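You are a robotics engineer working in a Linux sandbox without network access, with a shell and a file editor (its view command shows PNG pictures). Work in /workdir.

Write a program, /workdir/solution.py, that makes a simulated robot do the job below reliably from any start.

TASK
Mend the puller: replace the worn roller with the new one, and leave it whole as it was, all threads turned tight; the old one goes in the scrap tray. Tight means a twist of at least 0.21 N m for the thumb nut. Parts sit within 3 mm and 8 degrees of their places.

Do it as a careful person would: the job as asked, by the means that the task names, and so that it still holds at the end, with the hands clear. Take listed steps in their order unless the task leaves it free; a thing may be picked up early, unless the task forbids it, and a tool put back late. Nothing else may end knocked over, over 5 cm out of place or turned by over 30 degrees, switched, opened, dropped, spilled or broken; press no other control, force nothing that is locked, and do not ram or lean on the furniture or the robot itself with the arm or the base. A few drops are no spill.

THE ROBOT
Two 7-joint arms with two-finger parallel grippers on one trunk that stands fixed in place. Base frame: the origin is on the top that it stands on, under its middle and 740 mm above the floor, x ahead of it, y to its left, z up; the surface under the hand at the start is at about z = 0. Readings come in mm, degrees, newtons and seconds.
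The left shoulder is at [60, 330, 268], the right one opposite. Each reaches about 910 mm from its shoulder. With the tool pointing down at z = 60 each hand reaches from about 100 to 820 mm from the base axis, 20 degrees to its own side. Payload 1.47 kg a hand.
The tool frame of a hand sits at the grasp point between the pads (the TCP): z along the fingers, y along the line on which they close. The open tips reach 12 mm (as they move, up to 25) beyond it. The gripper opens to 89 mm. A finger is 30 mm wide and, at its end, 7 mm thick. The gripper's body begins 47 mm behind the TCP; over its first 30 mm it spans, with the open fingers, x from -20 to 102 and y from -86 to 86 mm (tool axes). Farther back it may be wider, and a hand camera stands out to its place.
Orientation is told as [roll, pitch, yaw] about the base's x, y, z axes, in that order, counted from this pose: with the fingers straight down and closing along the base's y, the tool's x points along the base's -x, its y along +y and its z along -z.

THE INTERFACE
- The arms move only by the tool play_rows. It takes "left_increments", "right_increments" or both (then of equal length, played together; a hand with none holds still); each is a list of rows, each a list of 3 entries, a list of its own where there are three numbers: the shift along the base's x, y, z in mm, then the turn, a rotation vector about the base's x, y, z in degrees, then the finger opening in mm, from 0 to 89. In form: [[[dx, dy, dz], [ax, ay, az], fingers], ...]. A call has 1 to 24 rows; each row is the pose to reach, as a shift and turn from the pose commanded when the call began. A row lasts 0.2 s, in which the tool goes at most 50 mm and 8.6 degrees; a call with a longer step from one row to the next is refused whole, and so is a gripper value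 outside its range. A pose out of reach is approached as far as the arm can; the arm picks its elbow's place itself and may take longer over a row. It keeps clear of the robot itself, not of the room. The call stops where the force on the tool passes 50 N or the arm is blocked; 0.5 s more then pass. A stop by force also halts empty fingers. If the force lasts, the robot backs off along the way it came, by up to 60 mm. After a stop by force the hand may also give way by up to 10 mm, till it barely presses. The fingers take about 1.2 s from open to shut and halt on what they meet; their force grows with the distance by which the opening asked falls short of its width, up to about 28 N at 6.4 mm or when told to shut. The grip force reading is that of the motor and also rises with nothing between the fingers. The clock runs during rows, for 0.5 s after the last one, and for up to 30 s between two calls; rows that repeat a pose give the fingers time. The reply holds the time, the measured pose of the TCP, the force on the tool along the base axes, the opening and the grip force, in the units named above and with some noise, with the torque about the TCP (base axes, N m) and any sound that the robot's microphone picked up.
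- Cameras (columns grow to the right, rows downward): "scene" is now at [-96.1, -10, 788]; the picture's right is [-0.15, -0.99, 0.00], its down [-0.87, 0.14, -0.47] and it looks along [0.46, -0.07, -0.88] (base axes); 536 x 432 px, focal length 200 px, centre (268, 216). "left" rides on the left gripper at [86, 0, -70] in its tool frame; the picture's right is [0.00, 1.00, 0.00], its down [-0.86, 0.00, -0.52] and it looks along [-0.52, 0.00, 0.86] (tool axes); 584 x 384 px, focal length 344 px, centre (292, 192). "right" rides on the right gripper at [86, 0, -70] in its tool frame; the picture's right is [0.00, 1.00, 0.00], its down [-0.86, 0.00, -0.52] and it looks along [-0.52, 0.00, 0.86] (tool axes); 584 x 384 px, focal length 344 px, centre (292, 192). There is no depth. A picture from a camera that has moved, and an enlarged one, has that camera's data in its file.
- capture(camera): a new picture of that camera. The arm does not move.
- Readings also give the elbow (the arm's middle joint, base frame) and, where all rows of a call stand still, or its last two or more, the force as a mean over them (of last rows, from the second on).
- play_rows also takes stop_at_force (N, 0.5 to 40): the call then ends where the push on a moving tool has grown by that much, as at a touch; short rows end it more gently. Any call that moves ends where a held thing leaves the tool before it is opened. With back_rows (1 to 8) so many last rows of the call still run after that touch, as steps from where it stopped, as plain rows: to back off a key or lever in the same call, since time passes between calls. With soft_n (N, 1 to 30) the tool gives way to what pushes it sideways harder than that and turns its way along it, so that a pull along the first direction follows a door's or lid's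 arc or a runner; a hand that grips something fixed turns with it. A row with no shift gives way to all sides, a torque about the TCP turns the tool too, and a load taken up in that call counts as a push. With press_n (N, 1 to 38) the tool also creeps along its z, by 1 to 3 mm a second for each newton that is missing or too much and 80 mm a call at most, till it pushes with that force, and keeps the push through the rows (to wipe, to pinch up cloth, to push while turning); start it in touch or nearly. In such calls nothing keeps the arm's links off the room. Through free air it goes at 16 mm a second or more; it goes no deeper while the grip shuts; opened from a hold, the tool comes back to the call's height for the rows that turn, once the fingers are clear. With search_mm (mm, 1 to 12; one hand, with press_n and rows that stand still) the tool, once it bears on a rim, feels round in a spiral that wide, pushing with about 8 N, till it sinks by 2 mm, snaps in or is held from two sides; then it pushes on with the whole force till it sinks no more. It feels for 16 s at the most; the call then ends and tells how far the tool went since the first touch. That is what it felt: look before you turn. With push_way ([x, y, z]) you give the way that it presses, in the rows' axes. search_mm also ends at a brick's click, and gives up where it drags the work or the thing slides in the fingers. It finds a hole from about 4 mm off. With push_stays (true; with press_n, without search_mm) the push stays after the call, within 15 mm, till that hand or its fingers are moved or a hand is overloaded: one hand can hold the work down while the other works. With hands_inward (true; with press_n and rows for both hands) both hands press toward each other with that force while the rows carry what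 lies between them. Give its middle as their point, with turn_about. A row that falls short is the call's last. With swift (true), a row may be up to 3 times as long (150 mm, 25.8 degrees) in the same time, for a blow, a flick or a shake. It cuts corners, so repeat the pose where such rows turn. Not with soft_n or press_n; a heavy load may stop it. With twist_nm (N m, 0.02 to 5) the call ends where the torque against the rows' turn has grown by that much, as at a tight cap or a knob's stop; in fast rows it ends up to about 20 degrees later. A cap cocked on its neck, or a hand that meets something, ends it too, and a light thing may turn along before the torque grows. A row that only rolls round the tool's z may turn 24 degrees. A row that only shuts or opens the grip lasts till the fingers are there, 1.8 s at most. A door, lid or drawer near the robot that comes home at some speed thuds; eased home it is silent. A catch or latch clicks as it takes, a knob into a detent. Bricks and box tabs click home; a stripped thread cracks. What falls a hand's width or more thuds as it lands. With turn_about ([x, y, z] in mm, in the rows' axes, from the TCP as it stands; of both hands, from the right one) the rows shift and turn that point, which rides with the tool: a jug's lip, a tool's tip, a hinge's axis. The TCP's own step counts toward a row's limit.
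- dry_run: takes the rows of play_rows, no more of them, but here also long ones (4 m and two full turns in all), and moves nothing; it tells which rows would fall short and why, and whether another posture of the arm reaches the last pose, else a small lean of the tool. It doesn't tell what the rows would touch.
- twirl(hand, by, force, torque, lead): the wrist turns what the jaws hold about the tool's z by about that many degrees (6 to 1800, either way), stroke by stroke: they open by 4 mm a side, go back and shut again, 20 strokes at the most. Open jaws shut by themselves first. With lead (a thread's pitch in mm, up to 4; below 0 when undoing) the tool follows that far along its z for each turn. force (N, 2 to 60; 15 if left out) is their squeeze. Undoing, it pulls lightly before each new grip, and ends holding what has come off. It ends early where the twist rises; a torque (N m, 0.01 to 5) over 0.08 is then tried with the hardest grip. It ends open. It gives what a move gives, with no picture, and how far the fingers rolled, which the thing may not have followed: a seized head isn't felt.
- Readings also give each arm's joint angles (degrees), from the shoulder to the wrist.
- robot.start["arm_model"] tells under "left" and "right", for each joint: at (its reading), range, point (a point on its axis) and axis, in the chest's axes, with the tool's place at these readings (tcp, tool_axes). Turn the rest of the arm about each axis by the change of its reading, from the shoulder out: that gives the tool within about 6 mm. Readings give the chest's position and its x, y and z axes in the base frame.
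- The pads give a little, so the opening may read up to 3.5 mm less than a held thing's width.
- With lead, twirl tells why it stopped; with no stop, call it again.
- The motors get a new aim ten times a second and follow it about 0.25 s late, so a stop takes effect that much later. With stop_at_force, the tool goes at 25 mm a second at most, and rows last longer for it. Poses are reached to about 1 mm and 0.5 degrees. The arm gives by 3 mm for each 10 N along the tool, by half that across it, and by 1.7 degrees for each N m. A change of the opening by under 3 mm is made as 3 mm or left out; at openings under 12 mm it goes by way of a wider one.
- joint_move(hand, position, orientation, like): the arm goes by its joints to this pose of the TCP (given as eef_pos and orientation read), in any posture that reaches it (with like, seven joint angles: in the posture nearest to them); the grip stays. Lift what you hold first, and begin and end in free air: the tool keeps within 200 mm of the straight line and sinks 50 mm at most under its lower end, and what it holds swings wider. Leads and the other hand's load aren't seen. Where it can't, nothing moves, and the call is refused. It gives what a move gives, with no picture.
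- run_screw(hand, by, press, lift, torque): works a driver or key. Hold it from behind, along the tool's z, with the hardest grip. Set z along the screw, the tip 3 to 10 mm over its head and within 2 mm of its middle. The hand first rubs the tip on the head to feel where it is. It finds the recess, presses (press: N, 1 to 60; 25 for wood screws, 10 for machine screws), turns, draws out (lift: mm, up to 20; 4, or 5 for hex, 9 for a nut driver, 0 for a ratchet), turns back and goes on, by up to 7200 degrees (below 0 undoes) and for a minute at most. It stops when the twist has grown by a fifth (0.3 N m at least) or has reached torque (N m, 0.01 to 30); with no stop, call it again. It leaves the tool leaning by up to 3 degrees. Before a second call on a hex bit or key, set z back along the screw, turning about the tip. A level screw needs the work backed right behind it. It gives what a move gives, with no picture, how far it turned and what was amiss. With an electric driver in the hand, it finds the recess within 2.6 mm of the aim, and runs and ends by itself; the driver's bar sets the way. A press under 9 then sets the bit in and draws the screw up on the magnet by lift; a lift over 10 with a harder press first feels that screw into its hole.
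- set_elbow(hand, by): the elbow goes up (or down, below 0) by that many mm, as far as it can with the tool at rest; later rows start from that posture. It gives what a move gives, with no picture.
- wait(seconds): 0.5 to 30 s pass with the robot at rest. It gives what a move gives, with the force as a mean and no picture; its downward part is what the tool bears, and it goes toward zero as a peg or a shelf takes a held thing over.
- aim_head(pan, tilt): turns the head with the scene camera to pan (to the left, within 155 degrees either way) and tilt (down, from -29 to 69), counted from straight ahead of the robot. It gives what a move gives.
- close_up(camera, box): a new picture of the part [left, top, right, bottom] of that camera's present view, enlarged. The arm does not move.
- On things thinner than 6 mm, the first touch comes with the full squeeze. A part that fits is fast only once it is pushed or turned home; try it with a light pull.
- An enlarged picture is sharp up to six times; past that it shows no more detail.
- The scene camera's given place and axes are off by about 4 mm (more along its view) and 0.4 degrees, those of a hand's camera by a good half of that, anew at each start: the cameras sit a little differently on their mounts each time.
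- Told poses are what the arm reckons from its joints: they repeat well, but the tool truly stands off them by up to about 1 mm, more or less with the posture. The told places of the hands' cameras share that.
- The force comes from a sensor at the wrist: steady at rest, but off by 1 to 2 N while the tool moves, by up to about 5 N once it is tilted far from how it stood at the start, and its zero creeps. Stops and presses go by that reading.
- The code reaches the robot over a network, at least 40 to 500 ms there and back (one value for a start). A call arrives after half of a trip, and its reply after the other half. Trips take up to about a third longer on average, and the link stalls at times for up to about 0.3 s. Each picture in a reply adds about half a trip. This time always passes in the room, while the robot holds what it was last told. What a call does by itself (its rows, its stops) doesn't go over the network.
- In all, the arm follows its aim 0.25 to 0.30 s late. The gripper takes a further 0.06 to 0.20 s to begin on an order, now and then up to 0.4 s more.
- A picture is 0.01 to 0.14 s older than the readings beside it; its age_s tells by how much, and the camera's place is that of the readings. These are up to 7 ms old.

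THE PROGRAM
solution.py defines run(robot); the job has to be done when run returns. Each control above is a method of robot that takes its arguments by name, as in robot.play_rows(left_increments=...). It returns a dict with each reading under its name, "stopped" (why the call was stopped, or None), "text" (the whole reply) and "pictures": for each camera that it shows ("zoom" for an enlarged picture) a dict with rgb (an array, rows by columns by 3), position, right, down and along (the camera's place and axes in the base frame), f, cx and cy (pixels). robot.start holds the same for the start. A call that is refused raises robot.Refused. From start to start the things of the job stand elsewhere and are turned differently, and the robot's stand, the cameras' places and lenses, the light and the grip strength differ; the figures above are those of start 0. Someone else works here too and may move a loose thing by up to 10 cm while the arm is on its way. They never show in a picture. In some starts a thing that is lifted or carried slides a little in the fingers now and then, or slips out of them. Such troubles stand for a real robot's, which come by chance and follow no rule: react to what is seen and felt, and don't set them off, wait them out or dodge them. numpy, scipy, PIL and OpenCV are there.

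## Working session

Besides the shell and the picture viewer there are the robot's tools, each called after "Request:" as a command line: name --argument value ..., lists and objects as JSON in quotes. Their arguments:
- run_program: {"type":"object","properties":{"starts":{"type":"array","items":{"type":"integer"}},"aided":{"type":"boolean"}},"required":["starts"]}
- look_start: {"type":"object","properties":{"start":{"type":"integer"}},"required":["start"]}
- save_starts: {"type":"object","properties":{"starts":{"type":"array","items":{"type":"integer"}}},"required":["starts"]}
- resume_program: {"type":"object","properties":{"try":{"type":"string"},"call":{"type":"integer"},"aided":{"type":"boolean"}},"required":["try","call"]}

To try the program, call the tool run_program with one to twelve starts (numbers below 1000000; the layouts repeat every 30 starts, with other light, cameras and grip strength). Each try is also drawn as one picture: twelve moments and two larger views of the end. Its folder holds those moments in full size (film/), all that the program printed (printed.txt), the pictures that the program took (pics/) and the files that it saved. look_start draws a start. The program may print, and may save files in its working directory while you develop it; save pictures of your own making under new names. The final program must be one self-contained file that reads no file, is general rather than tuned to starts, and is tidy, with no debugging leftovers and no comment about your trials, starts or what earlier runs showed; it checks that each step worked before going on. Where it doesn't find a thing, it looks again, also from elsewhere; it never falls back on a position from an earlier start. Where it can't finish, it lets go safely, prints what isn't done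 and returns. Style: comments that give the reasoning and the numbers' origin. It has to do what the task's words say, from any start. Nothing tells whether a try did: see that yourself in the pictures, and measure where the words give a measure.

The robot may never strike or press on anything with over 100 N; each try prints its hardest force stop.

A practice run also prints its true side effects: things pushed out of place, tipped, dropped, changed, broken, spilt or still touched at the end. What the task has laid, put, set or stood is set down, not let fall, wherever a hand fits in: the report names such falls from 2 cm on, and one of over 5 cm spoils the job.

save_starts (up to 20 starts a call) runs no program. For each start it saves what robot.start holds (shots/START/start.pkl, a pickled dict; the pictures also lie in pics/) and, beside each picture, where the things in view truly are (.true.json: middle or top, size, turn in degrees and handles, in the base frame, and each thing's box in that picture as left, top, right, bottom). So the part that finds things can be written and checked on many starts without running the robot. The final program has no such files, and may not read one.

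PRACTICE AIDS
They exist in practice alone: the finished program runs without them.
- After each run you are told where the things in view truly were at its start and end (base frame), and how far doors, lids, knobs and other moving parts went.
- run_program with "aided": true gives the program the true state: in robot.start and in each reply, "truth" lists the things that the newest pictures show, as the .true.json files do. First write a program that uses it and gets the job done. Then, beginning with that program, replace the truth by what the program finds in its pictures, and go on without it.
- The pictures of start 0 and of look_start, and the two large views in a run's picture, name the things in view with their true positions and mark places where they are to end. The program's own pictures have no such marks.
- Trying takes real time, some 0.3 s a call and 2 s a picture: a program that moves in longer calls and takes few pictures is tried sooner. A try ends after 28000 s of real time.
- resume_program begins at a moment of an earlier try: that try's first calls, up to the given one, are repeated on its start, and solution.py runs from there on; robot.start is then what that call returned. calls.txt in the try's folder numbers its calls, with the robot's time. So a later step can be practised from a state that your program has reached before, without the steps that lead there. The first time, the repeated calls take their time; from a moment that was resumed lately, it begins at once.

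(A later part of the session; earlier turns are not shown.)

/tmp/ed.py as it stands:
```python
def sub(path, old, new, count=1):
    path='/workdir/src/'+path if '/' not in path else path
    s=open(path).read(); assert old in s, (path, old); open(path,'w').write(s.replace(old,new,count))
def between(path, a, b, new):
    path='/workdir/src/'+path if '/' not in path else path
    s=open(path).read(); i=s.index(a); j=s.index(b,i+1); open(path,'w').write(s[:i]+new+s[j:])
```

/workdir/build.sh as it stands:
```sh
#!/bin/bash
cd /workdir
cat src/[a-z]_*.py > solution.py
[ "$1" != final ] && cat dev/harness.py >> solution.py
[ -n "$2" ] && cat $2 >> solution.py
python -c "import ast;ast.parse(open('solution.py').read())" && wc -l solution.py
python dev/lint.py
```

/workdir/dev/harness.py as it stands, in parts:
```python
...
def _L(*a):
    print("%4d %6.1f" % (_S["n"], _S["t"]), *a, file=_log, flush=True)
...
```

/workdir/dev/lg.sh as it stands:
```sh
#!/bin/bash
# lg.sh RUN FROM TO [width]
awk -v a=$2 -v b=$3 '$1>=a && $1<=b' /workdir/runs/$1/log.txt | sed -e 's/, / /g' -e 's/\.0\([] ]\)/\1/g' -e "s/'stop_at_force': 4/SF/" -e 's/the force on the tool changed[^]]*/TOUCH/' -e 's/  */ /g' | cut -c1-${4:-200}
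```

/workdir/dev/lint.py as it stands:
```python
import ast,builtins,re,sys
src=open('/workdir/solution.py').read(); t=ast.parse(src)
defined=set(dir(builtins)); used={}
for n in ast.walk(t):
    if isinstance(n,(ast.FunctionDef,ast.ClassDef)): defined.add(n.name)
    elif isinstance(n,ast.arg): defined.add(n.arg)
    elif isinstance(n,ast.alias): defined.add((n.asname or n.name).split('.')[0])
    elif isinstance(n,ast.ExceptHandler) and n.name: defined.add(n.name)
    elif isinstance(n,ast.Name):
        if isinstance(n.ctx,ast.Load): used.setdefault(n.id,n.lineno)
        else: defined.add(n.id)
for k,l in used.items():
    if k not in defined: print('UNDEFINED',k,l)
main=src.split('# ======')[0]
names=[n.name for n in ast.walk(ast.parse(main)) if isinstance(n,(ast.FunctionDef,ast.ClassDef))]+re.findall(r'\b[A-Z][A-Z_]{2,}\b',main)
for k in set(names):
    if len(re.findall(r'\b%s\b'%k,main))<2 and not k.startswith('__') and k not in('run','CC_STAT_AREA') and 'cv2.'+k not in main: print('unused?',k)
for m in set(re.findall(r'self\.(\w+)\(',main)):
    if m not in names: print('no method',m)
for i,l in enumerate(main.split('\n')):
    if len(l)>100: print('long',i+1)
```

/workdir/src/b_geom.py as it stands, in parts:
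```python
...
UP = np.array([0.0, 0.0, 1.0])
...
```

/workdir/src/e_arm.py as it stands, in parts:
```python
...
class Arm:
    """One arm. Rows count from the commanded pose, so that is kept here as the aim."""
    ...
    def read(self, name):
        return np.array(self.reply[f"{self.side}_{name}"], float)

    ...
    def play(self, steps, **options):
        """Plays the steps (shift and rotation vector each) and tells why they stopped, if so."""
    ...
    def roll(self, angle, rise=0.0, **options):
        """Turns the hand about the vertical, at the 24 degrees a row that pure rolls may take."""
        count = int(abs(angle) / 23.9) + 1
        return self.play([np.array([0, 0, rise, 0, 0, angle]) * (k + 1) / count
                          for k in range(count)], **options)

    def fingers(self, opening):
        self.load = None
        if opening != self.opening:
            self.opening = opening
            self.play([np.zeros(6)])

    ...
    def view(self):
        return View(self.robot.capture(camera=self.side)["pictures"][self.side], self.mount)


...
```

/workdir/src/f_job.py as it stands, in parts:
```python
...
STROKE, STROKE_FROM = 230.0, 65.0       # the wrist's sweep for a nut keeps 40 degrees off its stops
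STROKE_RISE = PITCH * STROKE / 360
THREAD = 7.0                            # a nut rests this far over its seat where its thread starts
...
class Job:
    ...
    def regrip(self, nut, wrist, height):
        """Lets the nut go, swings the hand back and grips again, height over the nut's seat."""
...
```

```bash
cd /workdir; python dev/ev.py 025_start6 | cut -c1-1500; dev/lg.sh 025_start6 33 100 190 | grep -v land | cut -c1-190 | head -75
```

```text
35 lift_off | 82 put_down | 84 !! go Dropped (thumb nut) | 88 {nut 230 82 110 y22 t0} | 88 lift_off | 191 !! unscrew Failure (a thumb nut does not come off) | 201 lift_off | 307 !! unscrew Failure (a thumb nut does not come off) | 317 lift_off | 421 !! unscrew Failure (a thumb nut does not come off)
 33 43 dry right every row is in reach
 34 46.7 play r 12 [0.1 0.2 -0.1] [-0 -0 89.9] 89 -> [223.4 15.2 190] [0.1 0.2 0] F [0 0.2 -0.2] M 0 w 88.7 j137 [19 43 -129] 
 35 46.7 capture {'camera': 'right'} 
 35 46.7 fit PULLER <232.89 12.88 94.00 y90.1 t0.0> q0.84 
 35 46.7 fit PULLER <229.81 10.33 94.00 y90 t0.0> q0.96 [-2.39 -2.45 2.8 -0.07 0.06 -0.04]
 35 46.7 >> take_off ( thumb nut)
 35 46.7 >> lift_off ( thumb nut)
 35 46.7 >> unscrew ( thumb nut)
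 35 46.7 >> reach_down ( thumb nut 132.62)
 36 54 play r 24 [5.8 51.9 -7.7] [-0.1 0 -176.1] 89 -> [228.7 67.2 182.3] [0 -0.1 -175.9] F [0.1 0.1 0.1] M 0 w 88.7 j137 [-23 79 32] 
 37 56 play r 7 [1 15.4 -2.3] [0 0 -51.4] 89 -> [230.9 82.5 180.2] [0.1 0 132.4] F [0.2 0.1 0.1] M -0.01 w 88.7 j137 [-29 81 78] 
 38 57.4 play r 1 [0 0 0] [0 0 0] 50.4 -> [230.2 82.8 179.9] [0.1 0 132.5] F [0.1 -0.1 0.1] M -0.01 w 50 j137 [-29 81 78] 
 39 58.3 play r 1 [-0.3 -0.1 -14.1] [0 -0 0.1] 50.4 -> [230.1 81.8 165.9] [0.1 0 132.5] F [0.4 0 -0.2] M 0 w 50 j137 [-30 83 77] 
 40 61.5 play r 6 [-0 -0 -45] [0 0 0] 50.4 {SF.0} -> [230 81.9 120.6] [0.1 0 132.5] F [0.2 0 -0.3] M -0.01 w 50 j137 [-32 90 76] 
 40 61.5 << sink (right <229.80 82.33 121.00 y132.6 t0.0> 5) = -0.40
 40 61.5 << reach_down ( thumb nut 132.62) = grip(NUT <0.00 0.00 -11.00 y0 t0.0> 30.40)
 41 62.9 play r 1 [0 0 0] [0 0 0] 40.4 -> [230 81.9 120.5] [0.1 0 132.5] F [0 0.2 0.1] M -0.01 w 40.1 j137 [-32 90 76] 
 42 64.3 play r 1 [0 0 0] [0 0 0] 0 -> [230.1 82.1 120.5] [0 0 132.5] F [1.2 0.8 0.3] M 0.05 w 30 j137 [-32 90 76] 
 43 67.1 play r 10 [0 0 0.8] [0 0 230] 0 -> [230.3 82.2 121.2] [0 -0.1 2.7] F [2.8 0.5 0.4] M -0.04 w 30 j137 [-51 118 -123] 
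 44 68.3 play r 1 [0 0 0] [0 0 0] 40.4 -> [229.7 82.2 122.2] [0.1 -0.1 2.7] F [0.1 0 0.1] M 0 w 40.9 j137 [-50 117 -123] 
 45 71 play r 10 [0 0 0] [0 0 -230] 40.4 -> [229.2 82.8 121.4] [-0.1 0.1 132.5] F [0.1 0 0] M 0 w 40.9 j137 [-32 90 76] 
 46 72.4 play r 1 [0 0 0] [0 0 0] 0 -> [229.3 82.8 121.5] [-0.1 0.1 132.7] F [0.3 0.2 0.2] M -0.02 w 29.6 j137 [-32 90 76] 
 47 75 play r 10 [0 0 0.8] [0 0 230] 0 -> [231 82.2 122.1] [0 -0.3 3] F [2.4 -0.7 1.1] M -0.02 w 29.6 j137 [-50 117 -124] 
 48 76.4 play r 1 [0 0 0] [0 0 0] 40.4 -> [230.2 82.1 122.1] [0 0.1 2.6] F [0.3 0.1 -0.2] M 0 w 40.5 j137 [-50 117 -124] 
 49 79.1 play r 10 [0 0 0] [0 0 -230] 40.4 -> [230.1 82.3 122.5] [-0.1 0.1 132.3] F [-0.1 0.1 -0.1] M 0.01 w 40.5 j137 [-32 90 76] 
 50 80.3 play r 1 [0 0 0] [0 0 0] 0 -> [230 82.5 122.5] [-0.1 0.1 132.4] F [0.3 -0.6 0] M -0.03 w 29.3 j137 [-32 90 76] 
 51 83 play r 10 [0 0 0.8] [0 0 230] 0 -> [230.3 82.1 122.9] [0.1 -0.3 2.9] F [3 0.5 -0.1] M -0.03 w 28.9 j137 [-50 117 -123] 
 52 84.2 play r 1 [0 0 0] [0 0 0] 40.4 -> [229.3 82.1 122.9] [0 0.1 2.8] F [0.2 0 0.1] M 0 w 40.9 j137 [-50 117 -123] 
 53 86.8 play r 10 [0 0 -0] [0 0 -230] 40.4 -> [230.1 82.4 123.3] [-0.4 0 132.3] F [0.2 -0.1 0] M -0.01 w 40.9 j137 [-32 90 76] 
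 54 88.3 play r 1 [0 0 0] [0 0 0] 0 -> [230 82.3 123.3] [0 -0.3 132.5] F [-0.2 0.1 0.4] M -0.02 w 27.9 j137 [-32 90 76] 
 55 90.9 play r 10 [0 0 0.8] [0 0 230] 0 -> [230.6 82 123.9] [0.2 -0.2 2.7] F [3.5 0.3 0] M -0.04 w 27.6 j137 [-50 117 -123] 
 56 92.2 play r 1 [0 0 0] [0 0 0] 40.4 -> [229.5 82 123.6] [0.2 -0.2 2.7] F [0 0.1 0.1] M -0.01 w 40.1 j137 [-50 116 -123] 
 57 94.8 play r 10 [0 0 0] [0 0 -230] 40.4 -> [229.3 82.7 124.3] [-0.2 0 132.6] F [0 -0.2 -0.1] M -0.01 w 40.1 j137 [-32 90 77] 
 58 96.3 play r 1 [0 0 0] [0 0 0] 0 -> [229.8 82.4 124] [-0.2 -0.1 132.7] F [1.1 1.1 0.3] M 0.03 w 27.9 j137 [-32 90 77] 
 59 98.9 play r 10 [0 0 0.8] [0 0 230] 0 -> [230.7 82.2 124.9] [0 -0.2 2.8] F [3.1 0.1 0] M -0.02 w 27.9 j137 [-50 117 -123] 
 60 100 play r 1 [0 0 0] [0 0 0] 40.4 -> [229.7 82.2 125] [0 0.2 2.9] F [0.2 0.1 -0.2] M -0.01 w 40.1 j137 [-50 117 -123] 
 61 102.6 play r 10 [0 0 0] [0 0 -230] 40.4 -> [229.3 82.7 125] [-0.2 -0.2 132.5] F [0.3 -0.3 0] M 0 w 40.1 j137 [-32 90 77] 
 62 104 play r 1 [0 0 0] [0 0 0] 0 -> [229.6 83 125.1] [0.1 0.2 132.6] F [0 0.5 0.5] M 0.02 w 28.9 j137 [-32 90 77] 
 63 106.7 play r 10 [0 0 0.8] [0 0 230] 0 -> [230.4 82.1 125.4] [0.1 0 2.9] F [2.9 1.6 -0.1] M -0.03 w 27.6 j137 [-50 116 -123] 
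 64 107.9 play r 1 [0 0 0] [0 0 0] 40.4 -> [229.9 82.1 125.2] [0.1 0 2.8] F [0.3 0 0.1] M -0.01 w 40.1 j137 [-49 116 -123] 
 65 110.5 play r 10 [0 0 0] [0 0 -230] 40.4 -> [230.1 82.9 126] [-0.4 -0.1 132.4] F [0.1 0.2 -0.1] M 0 w 40.1 j137 [-31 90 77] 
 66 112 play r 1 [0 0 0] [0 0 0] 0 -> [229.1 82.9 126] [-0.3 -0.1 132.6] F [0.1 0.7 0] M 0.02 w 28.9 j137 [-31 90 77] 
 67 114.7 play r 10 [0 0 0.8] [0 0 230] 0 -> [231 82.3 126.5] [0.1 -0.3 3] F [2.8 0.2 0] M -0.04 w 27.6 j137 [-50 117 -123] 
 68 115.9 play r 1 [0 0 0] [0 0 0] 40.4 -> [229.6 82.4 126.3] [0.1 -0.2 2.5] F [0.1 0.3 0.1] M -0.01 w 40.1 j137 [-49 116 -122] 
 69 118.5 play r 10 [0 0 -0] [0 0 -230] 40.4 -> [229.4 82.4 126.5] [-0.2 0.1 132.4] F [0.2 0.1 -0.1] M 0 w 40.1 j137 [-31 90 78] 
 70 119.8 play r 1 [0 0 0] [0 0 0] 0 -> [229.9 82.4 126.5] [-0.2 0.1 132.5] F [1.1 1.3 0.1] M 0.02 w 28.3 j137 [-31 90 78] 
 71 122.5 play r 10 [0 0 0.8] [0 0 230] 0 -> [230.6 82.2 127.1] [0.1 -0.1 3.2] F [3.1 0.6 0.1] M -0.02 w 27.6 j137 [-50 116 -123] 
 72 123.7 play r 1 [0 0 0] [0 0 0] 40.4 -> [229.5 82 127.1] [0.2 -0.1 2.7] F [0.1 0.4 0.1] M -0.01 w 40.1 j137 [-49 116 -122] 
 73 126.3 play r 10 [0 0 0] [0 0 -230] 40.4 -> [230.1 82.9 127.5] [-0.2 0.2 132.4] F [0.7 -0.1 0.3] M -0.01 w 40.1 j137 [-31 90 78] 
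 74 127.8 play r 1 [0 0 0] [0 0 0] 0 -> [229.9 82.1 127.3] [-0.2 0.2 132.6] F [1.4 0.8 0.1] M 0.01 w 28.3 j137 [-31 90 78] 
 75 130.4 play r 10 [0 0 0.8] [0 0 230] 0 -> [229.7 82.2 127.8] [0.1 -0.1 2.9] F [0.7 0.1 0.1] M -0.02 w 27.6 j137 [-50 116 -122] 
 76 131.3 play r 1 [0 0 2.5] [0 0 0] 0 -> [229.7 82.2 127.8] [0.1 -0.1 2.8] F [3 5 -8.7] M 0.02 w 27.6 j137 [-49 116 -122] 
 77 132.9 play r 1 [0 0 0] [0 0 0] 40.4 -> [229.7 82.2 127.8] [0.1 -0.1 2.8] F [0.3 0.1 0] M -0.01 w 40.1 j137 [-49 116 -122] 
 78 135.6 play r 10 [0 0 -2.5] [0 0 -230] 40.4 -> [230.5 82.1 128.6] [-0.2 0.2 132.5] F [0.1 0.2 0] M 0 w 40.1 j137 [-31 89 77] 
 79 137 play r 1 [0 0 0] [0 0 0] 0 -> [229.3 83.1 128.1] [-0.1 0 132.8] F [-0.5 2.5 0.2] M 0.02 w 28.3 j137 [-31 89 77] 
 80 139.7 play r 10 [0 0 0.8] [0 0 230] 0 -> [230.5 82.1 128.4] [0.2 0 2.8] F [2.9 0.1 -0.1] M -0.01 w 27.6 j137 [-49 116 -123] 
 81 140.5 play r 1 [0 0 2.5] [0 0 0] 0 -> [230.3 81.9 131] [0.1 0 2.8] F [3.2 0 -1.8] M -0.01 w 27.6 j137 [-48 115 -122] 
 81 140.5 >> draw_off ( right)
 82 141.8 play r 1 [0 0 17.5] [0 0 0] 0 {SF.0} -> [230 82.6 148.7] [0.1 0.2 2.5] F [0.2 0.4 -0.1] M -0.01 w 25.3 j137 [-46 114 -118] 
 82 141.8 << draw_off ( right) = right
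 82 141.8 << unscrew ( thumb nut) = right
 82 141.8 << lift_off ( thumb nut) = right
 82 141.8 >> put_down ( right)
 83 141.8 dry right every row is in reach
 84 144.3 play r 16 [50.1 97.8 0] [-0 0 -115.9] 0 -> [231.2 84.1 148.1] [0.1 0.1 1] F [0.1 0.6 0] M -0.01 w 0 j137 [-47 114 -118] ['stopped in row 1 (right hand): the held thing left the too
 84 144.3 !! go Dropped (thumb nut)
 84 144.3 !! put_down Dropped (thumb nut)
 84 144.3 !! take_off Dropped (thumb nut)
 85 145.9 play r 1 [0 0 0] [0 0 0] 64 -> [231.4 84.1 148.1] [0.1 0.2 1] F [0.1 0.5 0.1] M -0.01 w 63.6 j137 [-47 114 -118] 
 86 146.8 play r 1 [0 0 31.9] [0 0 0] 64 -> [231.6 84 180.2] [0.2 0.2 0.9] F [0.3 0.4 0.2] M -0.02 w 63.6 j137 [-44 112 -111] 
 86 146.8 >> inspect ( thumb nut)
 87 150.1 play r 13 [-1.4 -1.8 0] [-0.2 -0 -91] 64 -> [229.9 82.3 180.4] [0 0.2 -90.2] F [0.3 0.2 0.1] M 0 w 63.6 j137 [-44 113 -19] 
 88 150.1 capture {'camera': 'right'} thumb nut [230 82 110] y22 t0
 88 150.1 fit Shapebrass <230.05 82.40 112.57 y90 t0.0> q0.45 
 88 150.1 fit Shapebrass <229.38 82.34 117.27 y88.6 t0.0> q1.00 
```

```bash
cd /workdir && dev/lg.sh 025_start6 88 118 170 | grep -v "land\|fit " | cut -c1-170 | head -60; dev/lg.sh 025_start6 185 225 170 | grep -v "land\|fit \|dry" | cut -c1-170 | tail -22
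```

```text
 88 150.1 capture {'camera': 'right'} thumb nut [230 82 110] y22 t0
 88 150.1 << height_on_pins ( view thumb nut) = 7.27
 88 150.1 << inspect ( thumb nut) = 7.27
 88 150.1 >> take_off ( thumb nut)
 88 150.1 >> lift_off ( thumb nut)
 88 150.1 >> unscrew ( thumb nut)
 88 150.1 >> reach_down ( thumb nut 132.62)
 89 154.8 play r 19 [-0 0 -0.1] [-0 0.1 -137.3] 64 -> [229.9 82.4 179.8] [-0.1 0.1 132.4] F [0.4 0.1 -0.2] M -0.01 w 63.6 j137 [-55 123 117] 
 90 156.1 play r 1 [0 0 0] [0 0 0] 50.4 -> [229.6 82.3 179.8] [-0.1 0.1 132.4] F [0.3 0.2 0] M -0.02 w 50.7 j137 [-55 123 117] 
 91 156.9 play r 1 [-0 -0 -6.7] [0 0 0.1] 50.4 -> [229.9 82.7 173.3] [-0.1 0.1 132.5] F [0.3 0.3 -0.1] M -0.01 w 50.7 j137 [-55 123 116] 
 92 160.2 play r 6 [-0 -0 -45] [0 0 0] 50.4 {SF.0} -> [230 82.4 128.1] [-0.1 0.1 132.5] F [0.4 0.4 0.2] M -0.01 w 50.7 j137 [-55 122 110] 
 92 160.2 << sink (right <229.80 82.33 128.27 y132.6 t0.0> 5) = -0.17
 92 160.2 << reach_down ( thumb nut 132.62) = grip(NUT <0.00 0.00 -11.00 y0 t0.0> 30.40)
 93 161.4 play r 1 [0 0 0] [0 0 0] 40.4 -> [230 82.4 128.1] [-0.1 0.1 133] F [0 0.2 0.1] M -0.02 w 40.9 j137 [-55 122 109] 
 94 162.9 play r 1 [0 0 0] [0 0 0] 0 -> [230 82.5 128.1] [-0.1 0.1 133] F [0.2 0.5 0.2] M -0.01 w 27.6 j137 [-55 122 109] 
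 95 165.7 play r 10 [0 0 0.8] [0 0 230] 0 -> [229.6 82.1 128.9] [0 0.2 2.1] F [-1.4 -0.3 0] M -0.25 w 27.9 j137 [-65 132 -118] 
 96 166.9 play r 1 [0 0 0] [0 0 0] 40.4 -> [230 82.6 129.3] [0 0.2 2.6] F [0.5 0 0] M -0.01 w 40.1 j137 [-65 132 -119] 
 97 169.8 play r 10 [0 0 -1.1] [0 0 -230] 40.4 -> [229.3 82.2 127.7] [-0.1 -0.2 132.7] F [0.6 0.1 0.1] M -0.01 w 40.1 j137 [-53 120 109] 
 98 171.2 play r 1 [0 0 0] [0 0 0] 0 -> [229.8 82.5 127.8] [-0.1 -0.2 132.7] F [0.9 0.4 0.3] M 0 w 27.9 j137 [-53 120 109] 
 99 173.8 play r 10 [0 0 0.8] [0 0 230] 0 -> [228.7 82 128.7] [-0.1 0.1 2.3] F [-1 -1.3 0.6] M -0.29 w 27.9 j137 [-66 133 -118] 
 100 175.1 play r 1 [0 0 0] [0 0 0] 40.4 -> [229.9 82 128.6] [-0.1 0.1 2.8] F [0.2 0.3 0.2] M -0.01 w 40.1 j137 [-66 133 -119] 
 101 177.7 play r 10 [0 0 -0.8] [0 0 -230] 40.4 -> [229.9 82.1 128.3] [-0.2 -0.1 132.7] F [0.5 -0.1 0.1] M -0.01 w 40.1 j137 [-55 122 110] 
 102 179.2 play r 1 [0 0 0] [0 0 0] 0 -> [230 82.2 128.3] [-0.2 -0.1 132.9] F [1.5 1.1 0.4] M -0.01 w 27.9 j137 [-55 122 109] 
 103 181.8 play r 10 [0 0 0.8] [0 0 230] 0 -> [230.2 82 128.5] [0 -0.1 2.1] F [2.7 0 -0.4] M -0.31 w 27.9 j137 [-68 135 -118] 
 104 183.1 play r 1 [0 0 0] [0 0 0] 40.4 -> [229.7 82.5 128.7] [0.1 -0.1 2.6] F [0.2 0 0.1] M -0.01 w 40.1 j137 [-68 135 -118] 
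 105 185.7 play r 10 [0 0 -0.8] [0 0 -230] 40.4 -> [229.9 82.2 128.2] [-0.1 -0.1 132.8] F [0.2 0.5 -0.1] M -0.02 w 40.1 j137 [-57 124 110] 
 106 187.2 play r 1 [0 0 0] [0 0 0] 0 -> [229.8 82.4 128.2] [-0.1 -0.1 132.8] F [0.6 0.7 0] M 0 w 27.9 j137 [-57 124 110] 
 107 189.8 play r 10 [0 0 0.8] [0 0 230] 0 -> [228.8 82 128.2] [0.1 -0.2 2.5] F [-1.4 0.1 -0.1] M -0.18 w 27.9 j137 [-70 138 -118] 
 108 191.2 play r 1 [0 0 0] [0 0 0] 40.4 -> [230 82.8 129.2] [0.1 -0.2 3] F [0.2 0.4 0] M -0.02 w 40.1 j137 [-70 138 -118] 
 109 193.9 play r 10 [0 0 -0.8] [0 0 -230] 40.4 -> [229.6 82.4 128] [0 -0.1 132.7] F [0.4 0 0.2] M 0 w 40.1 j137 [-57 124 110] 
 110 195.1 play r 1 [0 0 0] [0 0 0] 0 -> [229.7 82.8 128.5] [-0.1 -0.1 132.6] F [0.6 0.9 0.7] M -0.01 w 27.9 j137 [-57 124 110] 
 111 197.8 play r 10 [0 0 0.8] [0 0 230] 0 -> [229.1 82.1 128.4] [-0.1 0.2 2.3] F [-2.3 -0.4 0.1] M -0.35 w 27.9 j137 [-71 138 -118] 
 112 199.1 play r 1 [0 0 0] [0 0 0] 40.4 -> [229.5 82.5 128.9] [-0.1 0.2 2.8] F [0.2 0.3 0.2] M -0.02 w 40.1 j137 [-71 138 -119] 
 113 201.7 play r 10 [0 0 -0.8] [0 0 -230] 40.4 -> [229.4 82.1 127.6] [-0.1 -0.2 132.5] F [0.2 0.1 -0.2] M -0.02 w 40.1 j137 [-55 122 110] 
 114 203.1 play r 1 [0 0 0] [0 0 0] 0 -> [229.9 82.5 127.6] [-0.1 -0.2 132.6] F [0.3 0.2 0.6] M 0 w 27.9 j137 [-55 122 109] 
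 115 205.8 play r 10 [0 0 0.8] [0 0 230] 0 -> [229.3 82.2 128.3] [0 0.1 2.3] F [0.5 -0.9 0.4] M -0.26 w 27.9 j137 [-68 136 -118] 
 116 207 play r 1 [0 0 0] [0 0 0] 40.4 -> [229.2 82 129.3] [0.1 0.1 2.9] F [0.2 0.2 0.3] M -0.01 w 40.1 j137 [-68 136 -118] 
 117 209.7 play r 10 [0 0 -0.8] [0 0 -230] 40.4 -> [229.8 82.4 128.4] [-0.2 -0.1 132.5] F [0.1 0.3 -0.2] M -0.03 w 40.1 j137 [-56 123 110] 
 118 211.1 play r 1 [0 0 0] [0 0 0] 0 -> [229.7 82.7 128.5] [-0.2 -0.1 132.6] F [1.2 1.5 0.1] M -0.02 w 27.9 j137 [-56 123 110] 
 206 404.4 play r 6 [-0 -0 -44.9] [0 0 0] 50.4 {SF.0} -> [230.1 81.4 127.6] [0 -0.2 132.4] F [0.2 0.6 -0.1] M -0.02 w 50 j137 [-32 89 76] 
 206 404.4 << sink (right <229.80 82.33 128.29 y132.6 t0.0> 5) = -0.69
 206 404.4 << reach_down ( thumb nut 132.62) = grip(NUT <0.00 0.00 -11.00 y0 t0.0> 30.40)
 207 405.9 play r 1 [0 0 0] [0 0 0] 40.4 -> [230.2 81.4 127.6] [0 -0.2 132.4] F [0.3 0.4 0] M -0.02 w 40.1 j137 [-32 89 76] 
 208 406.8 play r 1 [-0.2 0 -0.3] [-0.1 -0.1 0.1] 40.4 -> [230.2 81.4 127.6] [0 -0.2 132.4] F [0 0.5 0.1] M -0.02 w 40.1 j137 [-32 89 76] 
 209 408.2 play r 1 [0 0 0] [0 0 0] 0 -> [230.6 81.4 127.7] [-0.2 -0.1 132.5] F [2.8 0.7 0] M -0.01 w 27.6 j137 [-31 89 76] 
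 210 411.1 play r 10 [0 0 0.8] [0 0 230] 0 -> [230 82 128.5] [-0.1 0.2 2.1] F [0.2 -0.2 -0.1] M -0.2 w 27.9 j137 [-49 115 -122] 
 211 412.4 play r 1 [0 0 0] [0 0 0] 40.4 -> [230 82.1 128.5] [0 0.2 2.6] F [0.1 0.4 0] M -0.02 w 40.1 j137 [-49 115 -123] 
 212 415 play r 10 [0 0 -0.7] [0 0 -230] 40.4 -> [229.6 81.8 127.9] [-0.4 0 132.5] F [-0.3 0.6 -0.2] M -0.03 w 40.1 j137 [-31 89 77] 
 213 415.9 play r 1 [-0.1 0.3 0] [-0 -0 0] 40.4 -> [230 82 127.5] [-0.3 0 132.8] F [0.1 0.6 -0.2] M -0.03 w 40.1 j137 [-31 89 76] 
 214 417.3 play r 1 [0 0 0] [0 0 0] 0 -> [230.1 82 127.6] [-0.3 0 132.8] F [0.7 0.7 -0.2] M -0.01 w 27.9 j137 [-31 89 76] 
 215 420.8 play r 10 [0 0 0.8] [0 0 230] 0 -> [229.9 82.1 128.2] [-0.1 -0.1 2.2] F [-0.2 1.2 -0.1] M -0.31 w 27.9 j137 [-49 116 -122] 
 216 422.9 play r 1 [0 0 0] [0 0 0] 40.4 -> [230 82.5 128.3] [-0.1 -0.1 2.7] F [0 0.5 -0.1] M -0.03 w 40.1 j137 [-49 116 -122] 
 217 425.5 play r 10 [0 0 -0.6] [0 0 -230.1] 40.4 -> [229.7 82.1 127.7] [-0.1 0 132.6] F [-0.2 0.4 -0.1] M -0.03 w 40.1 j137 [-31 89 77] 
 218 427.4 play r 1 [0 0 0] [0 0 0] 0 -> [230 82.1 128] [-0.1 -0.1 132.7] F [0.1 0.8 0] M -0.01 w 27.9 j137 [-32 89 77] 
 219 430.8 play r 10 [0 0 0.8] [0 0 230] 0 -> [229.7 82 128.6] [-0.1 0 2.1] F [1.1 0.2 -0.1] M -0.29 w 27.9 j137 [-49 116 -122] 
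 220 432.9 play r 1 [0 0 0] [0 0 0] 40.4 -> [229.4 82.4 128.5] [-0.1 0 2.6] F [0.2 0.7 -0.2] M -0.03 w 40.1 j137 [-49 116 -122] 
 221 435.6 play r 10 [0 0 -0.8] [0 0 -230] 40.4 -> [230 82.1 128.5] [-0.1 -0.1 132.4] F [-0.2 1.1 -0.1] M -0.03 w 40.1 j137 [-31 89 77] 
 222 436.8 play r 1 [0 0 0] [0 0 0] 0 -> [229.6 82.3 128.5] [-0.1 -0.2 132.6] F [-0.2 1 -0.1] M -0.02 w 27.9 j137 [-31 89 77] 
 223 439.5 play r 10 [0 0 0.8] [0 0 230] 0 -> [229.3 82 128.6] [0 0 2.4] F [-2 -1.2 1] M -0.26 w 27.9 j137 [-49 116 -122] 
 224 440.7 play r 1 [0 0 0] [0 0 0] 40.4 -> [230.2 82.1 128.5] [0 0 2.5] F [-0.1 0.4 -0.1] M -0.03 w 40.1 j137 [-49 116 -122] 
 225 443.4 play r 10 [0 0 -0.8] [0 0 -230] 40.4 -> [230.4 82.3 128.5] [-0.1 -0.1 132.5] F [0.3 0.6 0.1] M -0.03 w 40.1 j137 [-32 89 78] 
```

```bash
cd /workdir && grep -l "<< inspect ( thumb nut) = [5-9]" runs/*/log.txt; for f in $(grep -l "<< inspect ( thumb nut) = [5-9]" runs/02*/log.txt); do echo $f; grep -A40 "<< inspect ( thumb nut) = [5-9]" $f | grep "230\.0\]\|inspect\|, 2.5\]" | head -5 | cut -c1-200; done; grep -n "^ *94 \|^94 " runs/025_start6/calls.txt; sed -n '84,96p' runs/025_start6/calls.txt | tr '\n' ';'
```

```text
runs/025_start6/log.txt
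runs/025_start6/log.txt
  88  150.1 << inspect ( thumb nut) = 7.27
  95  165.7    play r 10 [0.0, 0.0, 0.8] [0.0, 0.0, 230.0] 0  -> [229.6, 82.1, 128.9] [0.0, 0.2, 2.1] F [-1.4, -0.3, 0.0] M -0.25 w 27.9 j137 [-65, 132, -118] 
  97  169.8    play r 10 [0.0, 0.0, -1.1] [0.0, 0.0, -230.0] 40.4  -> [229.3, 82.2, 127.7] [-0.1, -0.2, 132.7] F [0.6, 0.1, 0.1] M -0.01 w 40.1 j137 [-53, 120, 109] 
  99  173.8    play r 10 [0.0, 0.0, 0.8] [0.0, 0.0, 230.0] 0  -> [228.7, 82.0, 128.7] [-0.1, 0.1, 2.3] F [-1.0, -1.3, 0.6] M -0.29 w 27.9 j137 [-66, 133, -118] 
 101  177.7    play r 10 [0.0, 0.0, -0.8] [0.0, 0.0, -230.0] 40.4  -> [229.9, 82.1, 128.3] [-0.2, -0.1, 132.7] F [0.5, -0.1, 0.1] M -0.01 w 40.1 j137 [-55, 122, 110] 
94:94 162.9 s play_rows
84 144.3 s play_rows;85 145.9 s play_rows;86 146.8 s play_rows;87 150.1 s play_rows;88 150.2 s capture;89 154.8 s play_rows;90 156.1 s play_rows;91 156.9 s play_rows;92 160.2 s play_rows;93 161.4 s play_rows;94 162.9 s play_rows;95 165.7 s play_rows;96 166.9 s play_rows;
```

```bash
cd /workdir && cat > dev/exp_nut.py <<'E'

def _run(robot):
    arm = Arm(robot, "right"); arm.opening = 0.0
    def pull(d=2.5):
        arm.play([np.r_[d * UP, 0, 0, 0]]); arm.play([np.r_[-d * UP, 0, 0, 0]])
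    def again():
        arm.fingers(40.4); arm.fingers(0.0)
    _L("plain pull"); pull()
    _L("ccw small steps")
    for k in range(4): arm.roll(10)
    pull()
    _L("ccw with pull"); arm.play([np.r_[1.5 * UP, 0, 0, 0]]); arm.roll(60); pull(); arm.play([np.r_[-1.5 * UP, 0, 0, 0]])
    again()
    _L("cw 40, ccw 80"); arm.roll(-40); arm.roll(80); pull()
    _L("cw 120, ccw 200"); arm.roll(-120, -0.4); arm.roll(200, 0.7); pull()
    _L("cw 230"); arm.roll(-230, -0.8); arm.roll(230, 0.8); pull()
    arm.view()
E
./build.sh dev dev/exp_nut.py
```

```text
1635 solution.py
```

Request:
resume_program --try "025_start6" --call 94 --aided true

```text
start 6: the program ran to its end; ended at 194 s after 28 calls; force stops 0; side effects: puller nut is still touched; picture: runs/026_start6/film.png
truly, at the start (base frame, mm): knurled roller middle [230.0, -13.0, 52.0], turned -90.0 degrees; new roller middle [346.0, 89.0, 30.0], turned -91.0 degrees; bearing bridge middle [230.0, 10.0, 89.0], turned -90.0 degrees; thumb nut middle [230.0, 82.0, 102.0], turned -90.0 degrees; thumb nut middle [230.0, -62.0, 102.0], turned -90.0 degrees; worn roller middle [230.0, 33.0, 52.0], turned -90.0 degrees; scrap tray top [260.0, -260.0, 4.0], turned -94.0 degrees; film puller leaflet middle [555.0, -30.0, 133.0], turned -90.0 degrees; scrap tray middle [260.0, -260.0, 20.0], turned -94.0 degrees
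truly, at the end (base frame, mm): knurled roller middle [230.0, -13.0, 52.0], turned -90.0 degrees; new roller middle [346.0, 89.0, 30.0], turned -91.0 degrees; bearing bridge middle [230.0, 10.0, 89.0], turned -90.0 degrees; thumb nut middle [230.0, 82.0, 110.0], turned -120.0 degrees; thumb nut middle [230.0, -62.0, 102.0], turned -90.0 degrees; worn roller middle [230.0, 33.0, 52.0], turned -90.0 degrees; scrap tray top [260.0, -260.0, 4.0], turned -94.0 degrees; film puller leaflet middle [555.0, -30.0, 133.0], turned -90.0 degrees; scrap tray middle [260.0, -260.0, 20.0], turned -94.0 degrees
t=194 calls=28
```

```bash
cd /workdir; dev/lg.sh 026_start6 0 100 150
```

```text
 0 0 plain pull
 1 163.3 play r 1 [0 0 2.5] [0 0 0] 0 -> [229.6 81.9 130.5] [-0.3 -0.1 132.4] F [2.4 0.9 -0.2] M -0.02 w 27.6 j137 [-56 123 111] 
 2 164.2 play r 1 [-0 -0 -2.5] [0 0 0] 0 -> [229.6 82.2 128.8] [-0.3 0 132.4] F [3.1 0.2 0.8] M -0.02 w 27.6 j137 [-56 123 110] 
 2 164.2 ccw small steps
 3 165.1 play r 1 [0 0 0] [0 0 10] 0 -> [229.6 82.1 128.8] [-0.2 -0.1 142.3] F [3 0.7 0.1] M -0.01 w 27.6 j137 [-56 123 100] 
 4 165.9 play r 1 [0 0 0] [0 0 10] 0 -> [229.7 82 128.8] [-0.1 -0.3 152.3] F [3.2 0.7 0.2] M -0.01 w 27.6 j137 [-56 124 90] 
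 5 166.8 play r 1 [0 0 0] [0 0 10] 0 -> [229.6 82.1 128.8] [-0.2 0.1 162.5] F [3.5 0.6 0] M -0.01 w 27.6 j137 [-56 124 80] 
 6 167.7 play r 1 [0 0 0] [0 0 10] 0 -> [229.6 82 128.8] [-0.3 -0.1 172.4] F [3.8 0.6 -0.2] M -0.01 w 27.6 j137 [-57 124 70] 
 7 168.6 play r 1 [0 0 2.5] [0 0 0] 0 -> [229.9 82.2 130.1] [-0.3 -0.1 172.3] F [3.8 1 -1.1] M -0.01 w 27.6 j137 [-57 124 70] 
 8 169.4 play r 1 [-0 -0 -2.5] [0 0 0] 0 -> [229.7 82 128.6] [-0.3 -0.1 172.4] F [3.5 0.5 -0.1] M -0.01 w 27.6 j137 [-57 124 70] 
 8 169.4 ccw with pull
 9 170.3 play r 1 [0 0 1.5] [0 0 0] 0 -> [229.7 82 129.4] [-0.3 -0.1 172.3] F [3.9 1.2 -0.9] M -0.01 w 27.6 j137 [-56 124 70] 
 10 171.6 play r 3 [0 0 0] [0 0 60] 0 -> [229.7 82 129.8] [0 0 -127.5] F [3.3 0.5 -0.4] M -0.01 w 27.6 j137 [-64 131 11] 
 11 172.4 play r 1 [0 0 2.5] [0 0 0] 0 -> [229.6 81.7 131.6] [0 0 -127.5] F [3.2 1 -2.2] M -0.02 w 27.6 j137 [-63 131 12] 
 12 173.3 play r 1 [-0 -0 -2.5] [0 0 0] 0 -> [229.6 82.1 129.8] [-0.1 0.1 -127.6] F [3.4 0.5 -0.2] M -0.02 w 27.6 j137 [-63 131 11] 
 13 174.1 play r 1 [-0 -0 -1.5] [0 0 0] 0 -> [229.8 82 128.6] [0 0.1 -127.5] F [3.3 0.7 -0.4] M -0.01 w 27.6 j137 [-63 131 11] 
 14 175.4 play r 1 [0 0 0] [0 0 0] 40.4 -> [228.7 82.1 128.6] [0 0.1 -127.5] F [-0.1 0.1 0.4] M -0.01 w 40.1 j137 [-63 131 11] 
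 15 176.8 play r 1 [0 0 0] [0 0 0] 0 -> [229.2 81.6 128.8] [0.1 0.1 -127.6] F [2.2 -1.3 0.4] M -0.02 w 27.6 j137 [-63 130 12] 
 15 176.8 cw 40 ccw 80
 16 177.9 play r 2 [0 0 0] [0 0 -40] 0 -> [229.3 81.8 128.7] [-0.1 -0.1 -167.9] F [3.3 0.6 0.2] M 0.02 w 27.6 j137 [-58 125 50] 
 17 179.3 play r 4 [0 0 0] [0 0 80] 0 -> [229.9 81.4 128.6] [-0.1 -0.2 -87.3] F [3 -0.1 -0.1] M -0.02 w 27.6 j137 [-63 130 -29] 
 18 180.2 play r 1 [0 0 2.5] [0 0 0] 0 -> [229.8 81.5 130.4] [-0.1 -0.2 -87.3] F [3.3 0.2 -0.9] M -0.02 w 27.6 j137 [-63 130 -29] 
 19 181.1 play r 1 [-0 -0 -2.5] [0 0 0] 0 -> [229.9 81.5 128.9] [-0.1 -0.3 -87.3] F [3.1 -0.2 0.1] M -0.01 w 27.6 j137 [-63 130 -29] 
 19 181.1 cw 120 ccw 200
 20 182.9 play r 6 [0 0 -0.4] [0 0 -120] 0 -> [229.8 82.4 128.3] [-0.1 -0.2 152.5] F [1.4 0.5 -0.3] M 0 w 27.6 j137 [-58 125 90] 
 21 185.3 play r 9 [0 0 0.7] [0 0 200] 0 -> [230.4 81.7 128.8] [0.2 -0.5 -7.5] F [4.9 1.2 0.2] M -0.01 w 27.6 j137 [-71 138 -107] 
 22 186.2 play r 1 [0 0 2.5] [0 0 0] 0 -> [230.3 81.6 130.7] [0.2 -0.5 -7.5] F [4.1 0.7 -0.5] M -0.01 w 27.6 j137 [-70 138 -107] 
 23 187 play r 1 [-0 -0 -2.5] [0 0 0] 0 -> [230.3 82 128.7] [0.2 -0.4 -7.5] F [3.8 0.6 -0.1] M -0.01 w 27.6 j137 [-70 138 -107] 
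 23 187 cw 230
 24 189.7 play r 10 [0 0 -0.8] [0 0 -230] 0 -> [229.9 82.7 128] [-0.1 -0.4 122.3] F [5.1 4.9 -2.9] M 0.02 w 27.6 j137 [-55 122 120] 
 25 192.3 play r 10 [0 0 0.8] [0 0 230] 0 -> [230.3 81.9 128.8] [0.2 -0.6 -7.3] F [5.2 1.3 -0.4] M -0.02 w 27.6 j137 [-69 137 -108] 
 26 193.2 play r 1 [0 0 2.5] [0 0 0] 0 -> [230.1 81.7 130.7] [0.2 -0.5 -7.3] F [7.5 0.6 -3.9] M -0.03 w 27.6 j137 [-69 136 -107] 
 27 194.1 play r 1 [-0 -0 -2.5] [0 0 0] 0 -> [230.3 81.9 128.9] [0.1 -0.5 -7.3] F [4 0.7 -0.2] M -0.01 w 27.6 j137 [-69 136 -108] 
 28 194.1 capture {'camera': 'right'} knurled roller [230 -13 52] y-90 t0; new roller [346 89 30] y-91 t0; bearing bridge [230 10 89] y-90 t0; thumb n
```

```bash
cd /workdir && python - <<'E'
exec(open('/tmp/ed.py').read())
between('f_job.py','        for _ in range(25):         # 10 strokes','                before = arm.read("contact_force")','''        for stroke in range(25):    # 10 strokes do if the fingers never slip
            self.regrip(nut, STROKE_FROM, height)
            if stroke or height < THREAD - 1:   # one that has fallen back on needs only the pull
                arm.roll(STROKE, STROKE_RISE)
                if abs(arm.read("moment")[2]) < 0.1:    # else it is still fast and they slipped
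                    height = min(height + STROKE_RISE, THREAD + 0.5)
            if height > THREAD - 1:
''')
E
python dev/ev.py 025_start11 | cut -c1-3500; grep " dry " runs/025_start11/log.txt | tail -60 | head -24 | cut -c1-230
```

```text
35 lift_off | 82 put_down | 87 lift_off | 132 put_down | 134 !! INJECT thumb nut <159.43 -61.66 149.00 y-68.1 t0.0> | 135 !! go Dropped (thumb nut) | 139 {nut 119 80 8 y-75 t0} | 139 {nut 122 -283 8 y-26 t0} | 139 search | 147 examine | 162 examine  (NUT <122.35 -282.37 16.00 y-2.1 t0.0>) | 162 lift_off | 168 put_down | 175 lift_off | 183 !! draw_off Dropped (worn roller) | 187 {bridge 339 20 5 y-92 t0} | 187 lift_off | 195 {worn 258 -206 155 y-94 t0} | 202 {worn 258 -206 34 y-94 t0} | 204 G (right 240 0) | 208 G (right 240 0) | 214 no-take | 214 pick | 218 {new 230 83 136 y-91 t0} | 219 {new 230 83 135 y-91 t0} | 219 lower | 221 lower | 228 {new 230 83 52 y-90 t0} | 230 G (right 0 0) | 233 G (right 0 0) | 239 no-take | 239 pick | 243 {bridge 230 59 127 y-90 t0} | 243 lower | 249 {bridge 230 61 89 y-90 t0} | 251 G (right 0 0) | 254 G (right 0 0) | 260 no-take | 260 pick | 261 !! go Dropped (thumb nut) | 265 search | 273 examine | 286 examine  (UPSIDE <149.56 46.19 16.00 y-1.9 t0.0>) | 289 G (right 330 -15) | 292 G (right 330 -30) | 298 no-take | 298 pick | 298 put_down | 306 G (right 0 -15) | 307 {nut 337 58 14 y-163 t90} | 309 G (right 0 0) | 315 no-take | 315 pick | 315 put_down | 323 G (right 300 0) | 324 {nut 342 -27 8 y-82 t0} | 326 G (right 300 0) | 332 no-take | 332 pick | 334 !! INJECT thumb nut <247.25 112.28 149.00 y-10.0 t0.0> | 335 !! go Dropped (thumb nut) | 339 {new 230 83 52 y-89 t0} | 339 {nut 306 79 14 y-101 t90} | 339 search | 347 examine | 360 examine  (EDGE <305.90 79.33 30.40 y-9.9 t0.0>) | 363 G (right 180 0)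 | 366 G (right 180 0) | 372 no-take | 372 pick | 372 put_down | 380 G (right 270 15) | 381 {nut 340 20 14 y-146 t90} | 381 no-look | 381 search | 381 examine | 394 examine  (EDGE <340.23 19.88 30.40 y-56.5 t0.0>) | 396 G (right 270 15) | 402 no-take | 402 pick | 402 put_down | 405 !! INJECT thumb nut <338.71 59.99 152.03 y-179.7 t15.0> | 406 !! go Dropped (thumb nut) | 410 {nut 354 -20 14 y-172 t90} | 410 search | 418 examine | 431 examine  (EDGE <354.17 -19.15 30.40 y97.5 t0.0>) | 437 G (right 180 0) | 440 G (right 0 0) | 446 no-take | 446 pick | 446 put_down | 451 !! INJECT thumb nut <248.08 -46.10 146.22 y139.6 t28.5> | 452 !! go Dropped (thumb nut) | 456 {nut 140 -127 14 y-177 t90} | 456 search | 464 examine | 477 examine  (EDGE <140.28 -125.86 30.40 y92.0 t0.0>) | 480 G (right 270 0) | 481 no-look | 481 search | 481 examine | 495 examine  (EDGE <139.50 -126.33 30.40 y91.7 t0.0>) | 498 G (right 270 0) | 504 no-take | 504 pick | 504 put_down | 508 !! sink Dropped (thumb nut) | 512 {nut 345 -40 14 y10 t90} | 512 search | 520 examine | 533 examine  (EDGE <345.59 -39.84 30.40 y-80.4 t0.0>) | 535 G (right 0 -15) | 538 G (right 0 -15) | 544 no-take | 544 pick | 544 put_down | 552 G (right 300 0) | 553 {nut 340 -22 8 y-38 t0} | 555 G (right 300 0) | 561 no-take | 561 pick | 565 {nut 231 132 129 y87 t0} | 566 lower | 609 {nut 230 132 102 y76 t0} | 609 tighten | 618 {nut 230 132 102 y75 t0} | 638 G (left 60 45) | 707 !! approach Failure (the thumb nut lies where no hand gets at it) | 771 !! approach Failure (the thumb nut lies where no hand gets at it) | 835 !! approach Failure (the thumb nut lies where no hand gets at it)
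 730 1292.4   dry right right hand would fall short: row 11, 12, 13, 14, 15, 16, 17 (row 11: the arm would meet the robot's body; short by 11.0 mm and 2.0 degrees; no clear posture reaches the last pose from here)
 733 1298.7   dry left left hand would fall short: row 19 (row 19: the arm would meet the other arm; short by 89.0 mm and 0.0 degrees; no clear posture reaches the last pose from here)
 736 1305.3   dry right right hand would fall short: row 17 (row 17: the arm would meet the robot's body; short by 28.0 mm and 0.0 degrees; no clear posture reaches the last pose from here)
 739 1312.7   dry left left hand would fall short: row 17 (row 17: the arm would meet the robot's body; short by 6.0 mm and 0.0 degrees; no clear posture reaches the last pose from here; it does with the tool turned by [6.0, 9.0, 
 740 1312.7   dry left left hand would fall short: row 18 (row 18: the arm would meet the robot's body; short by 20.0 mm and 0.0 degrees; no clear posture reaches the last pose from here; it does with the tool turned by [14.0, 22.
 741 1312.7   dry left left hand would fall short: row 19, 20, 21 (row 19: the arm would meet the other arm; short by 53.0 mm and 0.0 degrees; no clear posture reaches the last pose from here)
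 744 1319.5   dry right right hand would fall short: row 14, 15 (row 14: the arm would meet the robot's body; short by 36.0 mm and 0.0 degrees; no clear posture reaches the last pose from here)
 745 1319.5   dry right right hand would fall short: row 15 (row 15: the arm would meet the robot's body; short by 50.0 mm and 0.0 degrees; no clear posture reaches the last pose from here)
 746 1319.5   dry right right hand would fall short: row 14, 15 (row 14: the arm would meet the robot's body; short by 19.0 mm and 0.0 degrees; no clear posture reaches the last pose from here)
 749 1326.6   dry left left hand would fall short: row 19 (row 19: the arm would meet the other arm; short by 69.0 mm and 0.0 degrees; no clear posture reaches the last pose from here; it does with the tool turned by [-26.0, 10.0,
 752 1333.1   dry right right hand would fall short: row 21 (row 21: the arm would meet the robot's body; short by 49.0 mm and 0.0 degrees; no clear posture reaches the last pose from here)
 753 1333.1   dry right right hand would fall short: row 19, 20 (row 19: the arm would meet the robot's body; short by 19.0 mm and 0.0 degrees; no clear posture reaches the last pose from here)
 754 1333.1   dry right right hand would fall short: row 18 (row 18: the arm would meet the robot's body; short by 68.0 mm and 0.0 degrees; no clear posture reaches the last pose from here)
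 757 1339.9   dry left left hand would fall short: row 19 (row 19: the arm would meet the robot's body; short by 9.0 mm and 0.0 degrees; no clear posture reaches the last pose from here; it does with the tool turned by [-2.0, -13.
 758 1339.9   dry left left hand would fall short: row 19, 20 (row 19: the arm would meet the other arm; short by 5.0 mm and 0.0 degrees; no clear posture reaches the last pose from here)
 759 1339.9   dry left left hand would fall short: row 17, 18, 19, 20, 22 (row 17: the arm is stretched; short by 5.0 mm and 0.0 degrees; no clear posture reaches the last pose from here)
 760 1339.9   dry left left hand would fall short: row 18, 19, 21 (row 18: the arm is stretched; short by 45.0 mm and 8.0 degrees; no clear posture reaches the last pose from here)
 761 1339.9   dry left left hand would fall short: row 20 (row 20: the arm would meet the robot's body; short by 69.0 mm and 0.0 degrees; no clear posture reaches the last pose from here)
 762 1339.9   dry left left hand would fall short: row 18 (row 18: the arm would meet the other arm; short by 73.0 mm and 0.0 degrees; no clear posture reaches the last pose from here; it does with the tool turned by [-8.0, 27.0, 
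 763 1339.9   dry left left hand would fall short: row 20 (row 20: the arm would meet the other arm; short by 80.0 mm and 0.0 degrees; no clear posture reaches the last pose from here)
 764 1339.9   dry left left hand would fall short: row 19, 20, 21 (row 19: the arm would meet the other arm; short by 51.0 mm and 2.0 degrees; no clear posture reaches the last pose from here)
 767 1348.3   dry right right hand would fall short: row 22 (row 22: the arm would meet the robot's body; short by 51.0 mm and 0.0 degrees; no clear posture reaches the last pose from here)
 768 1348.3   dry right right hand would fall short: row 22 (row 22: the arm would meet the robot's body; short by 51.0 mm and 0.0 degrees; no clear posture reaches the last pose from here)
 771 1354.9   dry left left hand would fall short: row 17 (row 17: the arm would meet the robot's body; short by 41.0 mm and 0.0 degrees; no clear posture reaches the last pose from here)
```

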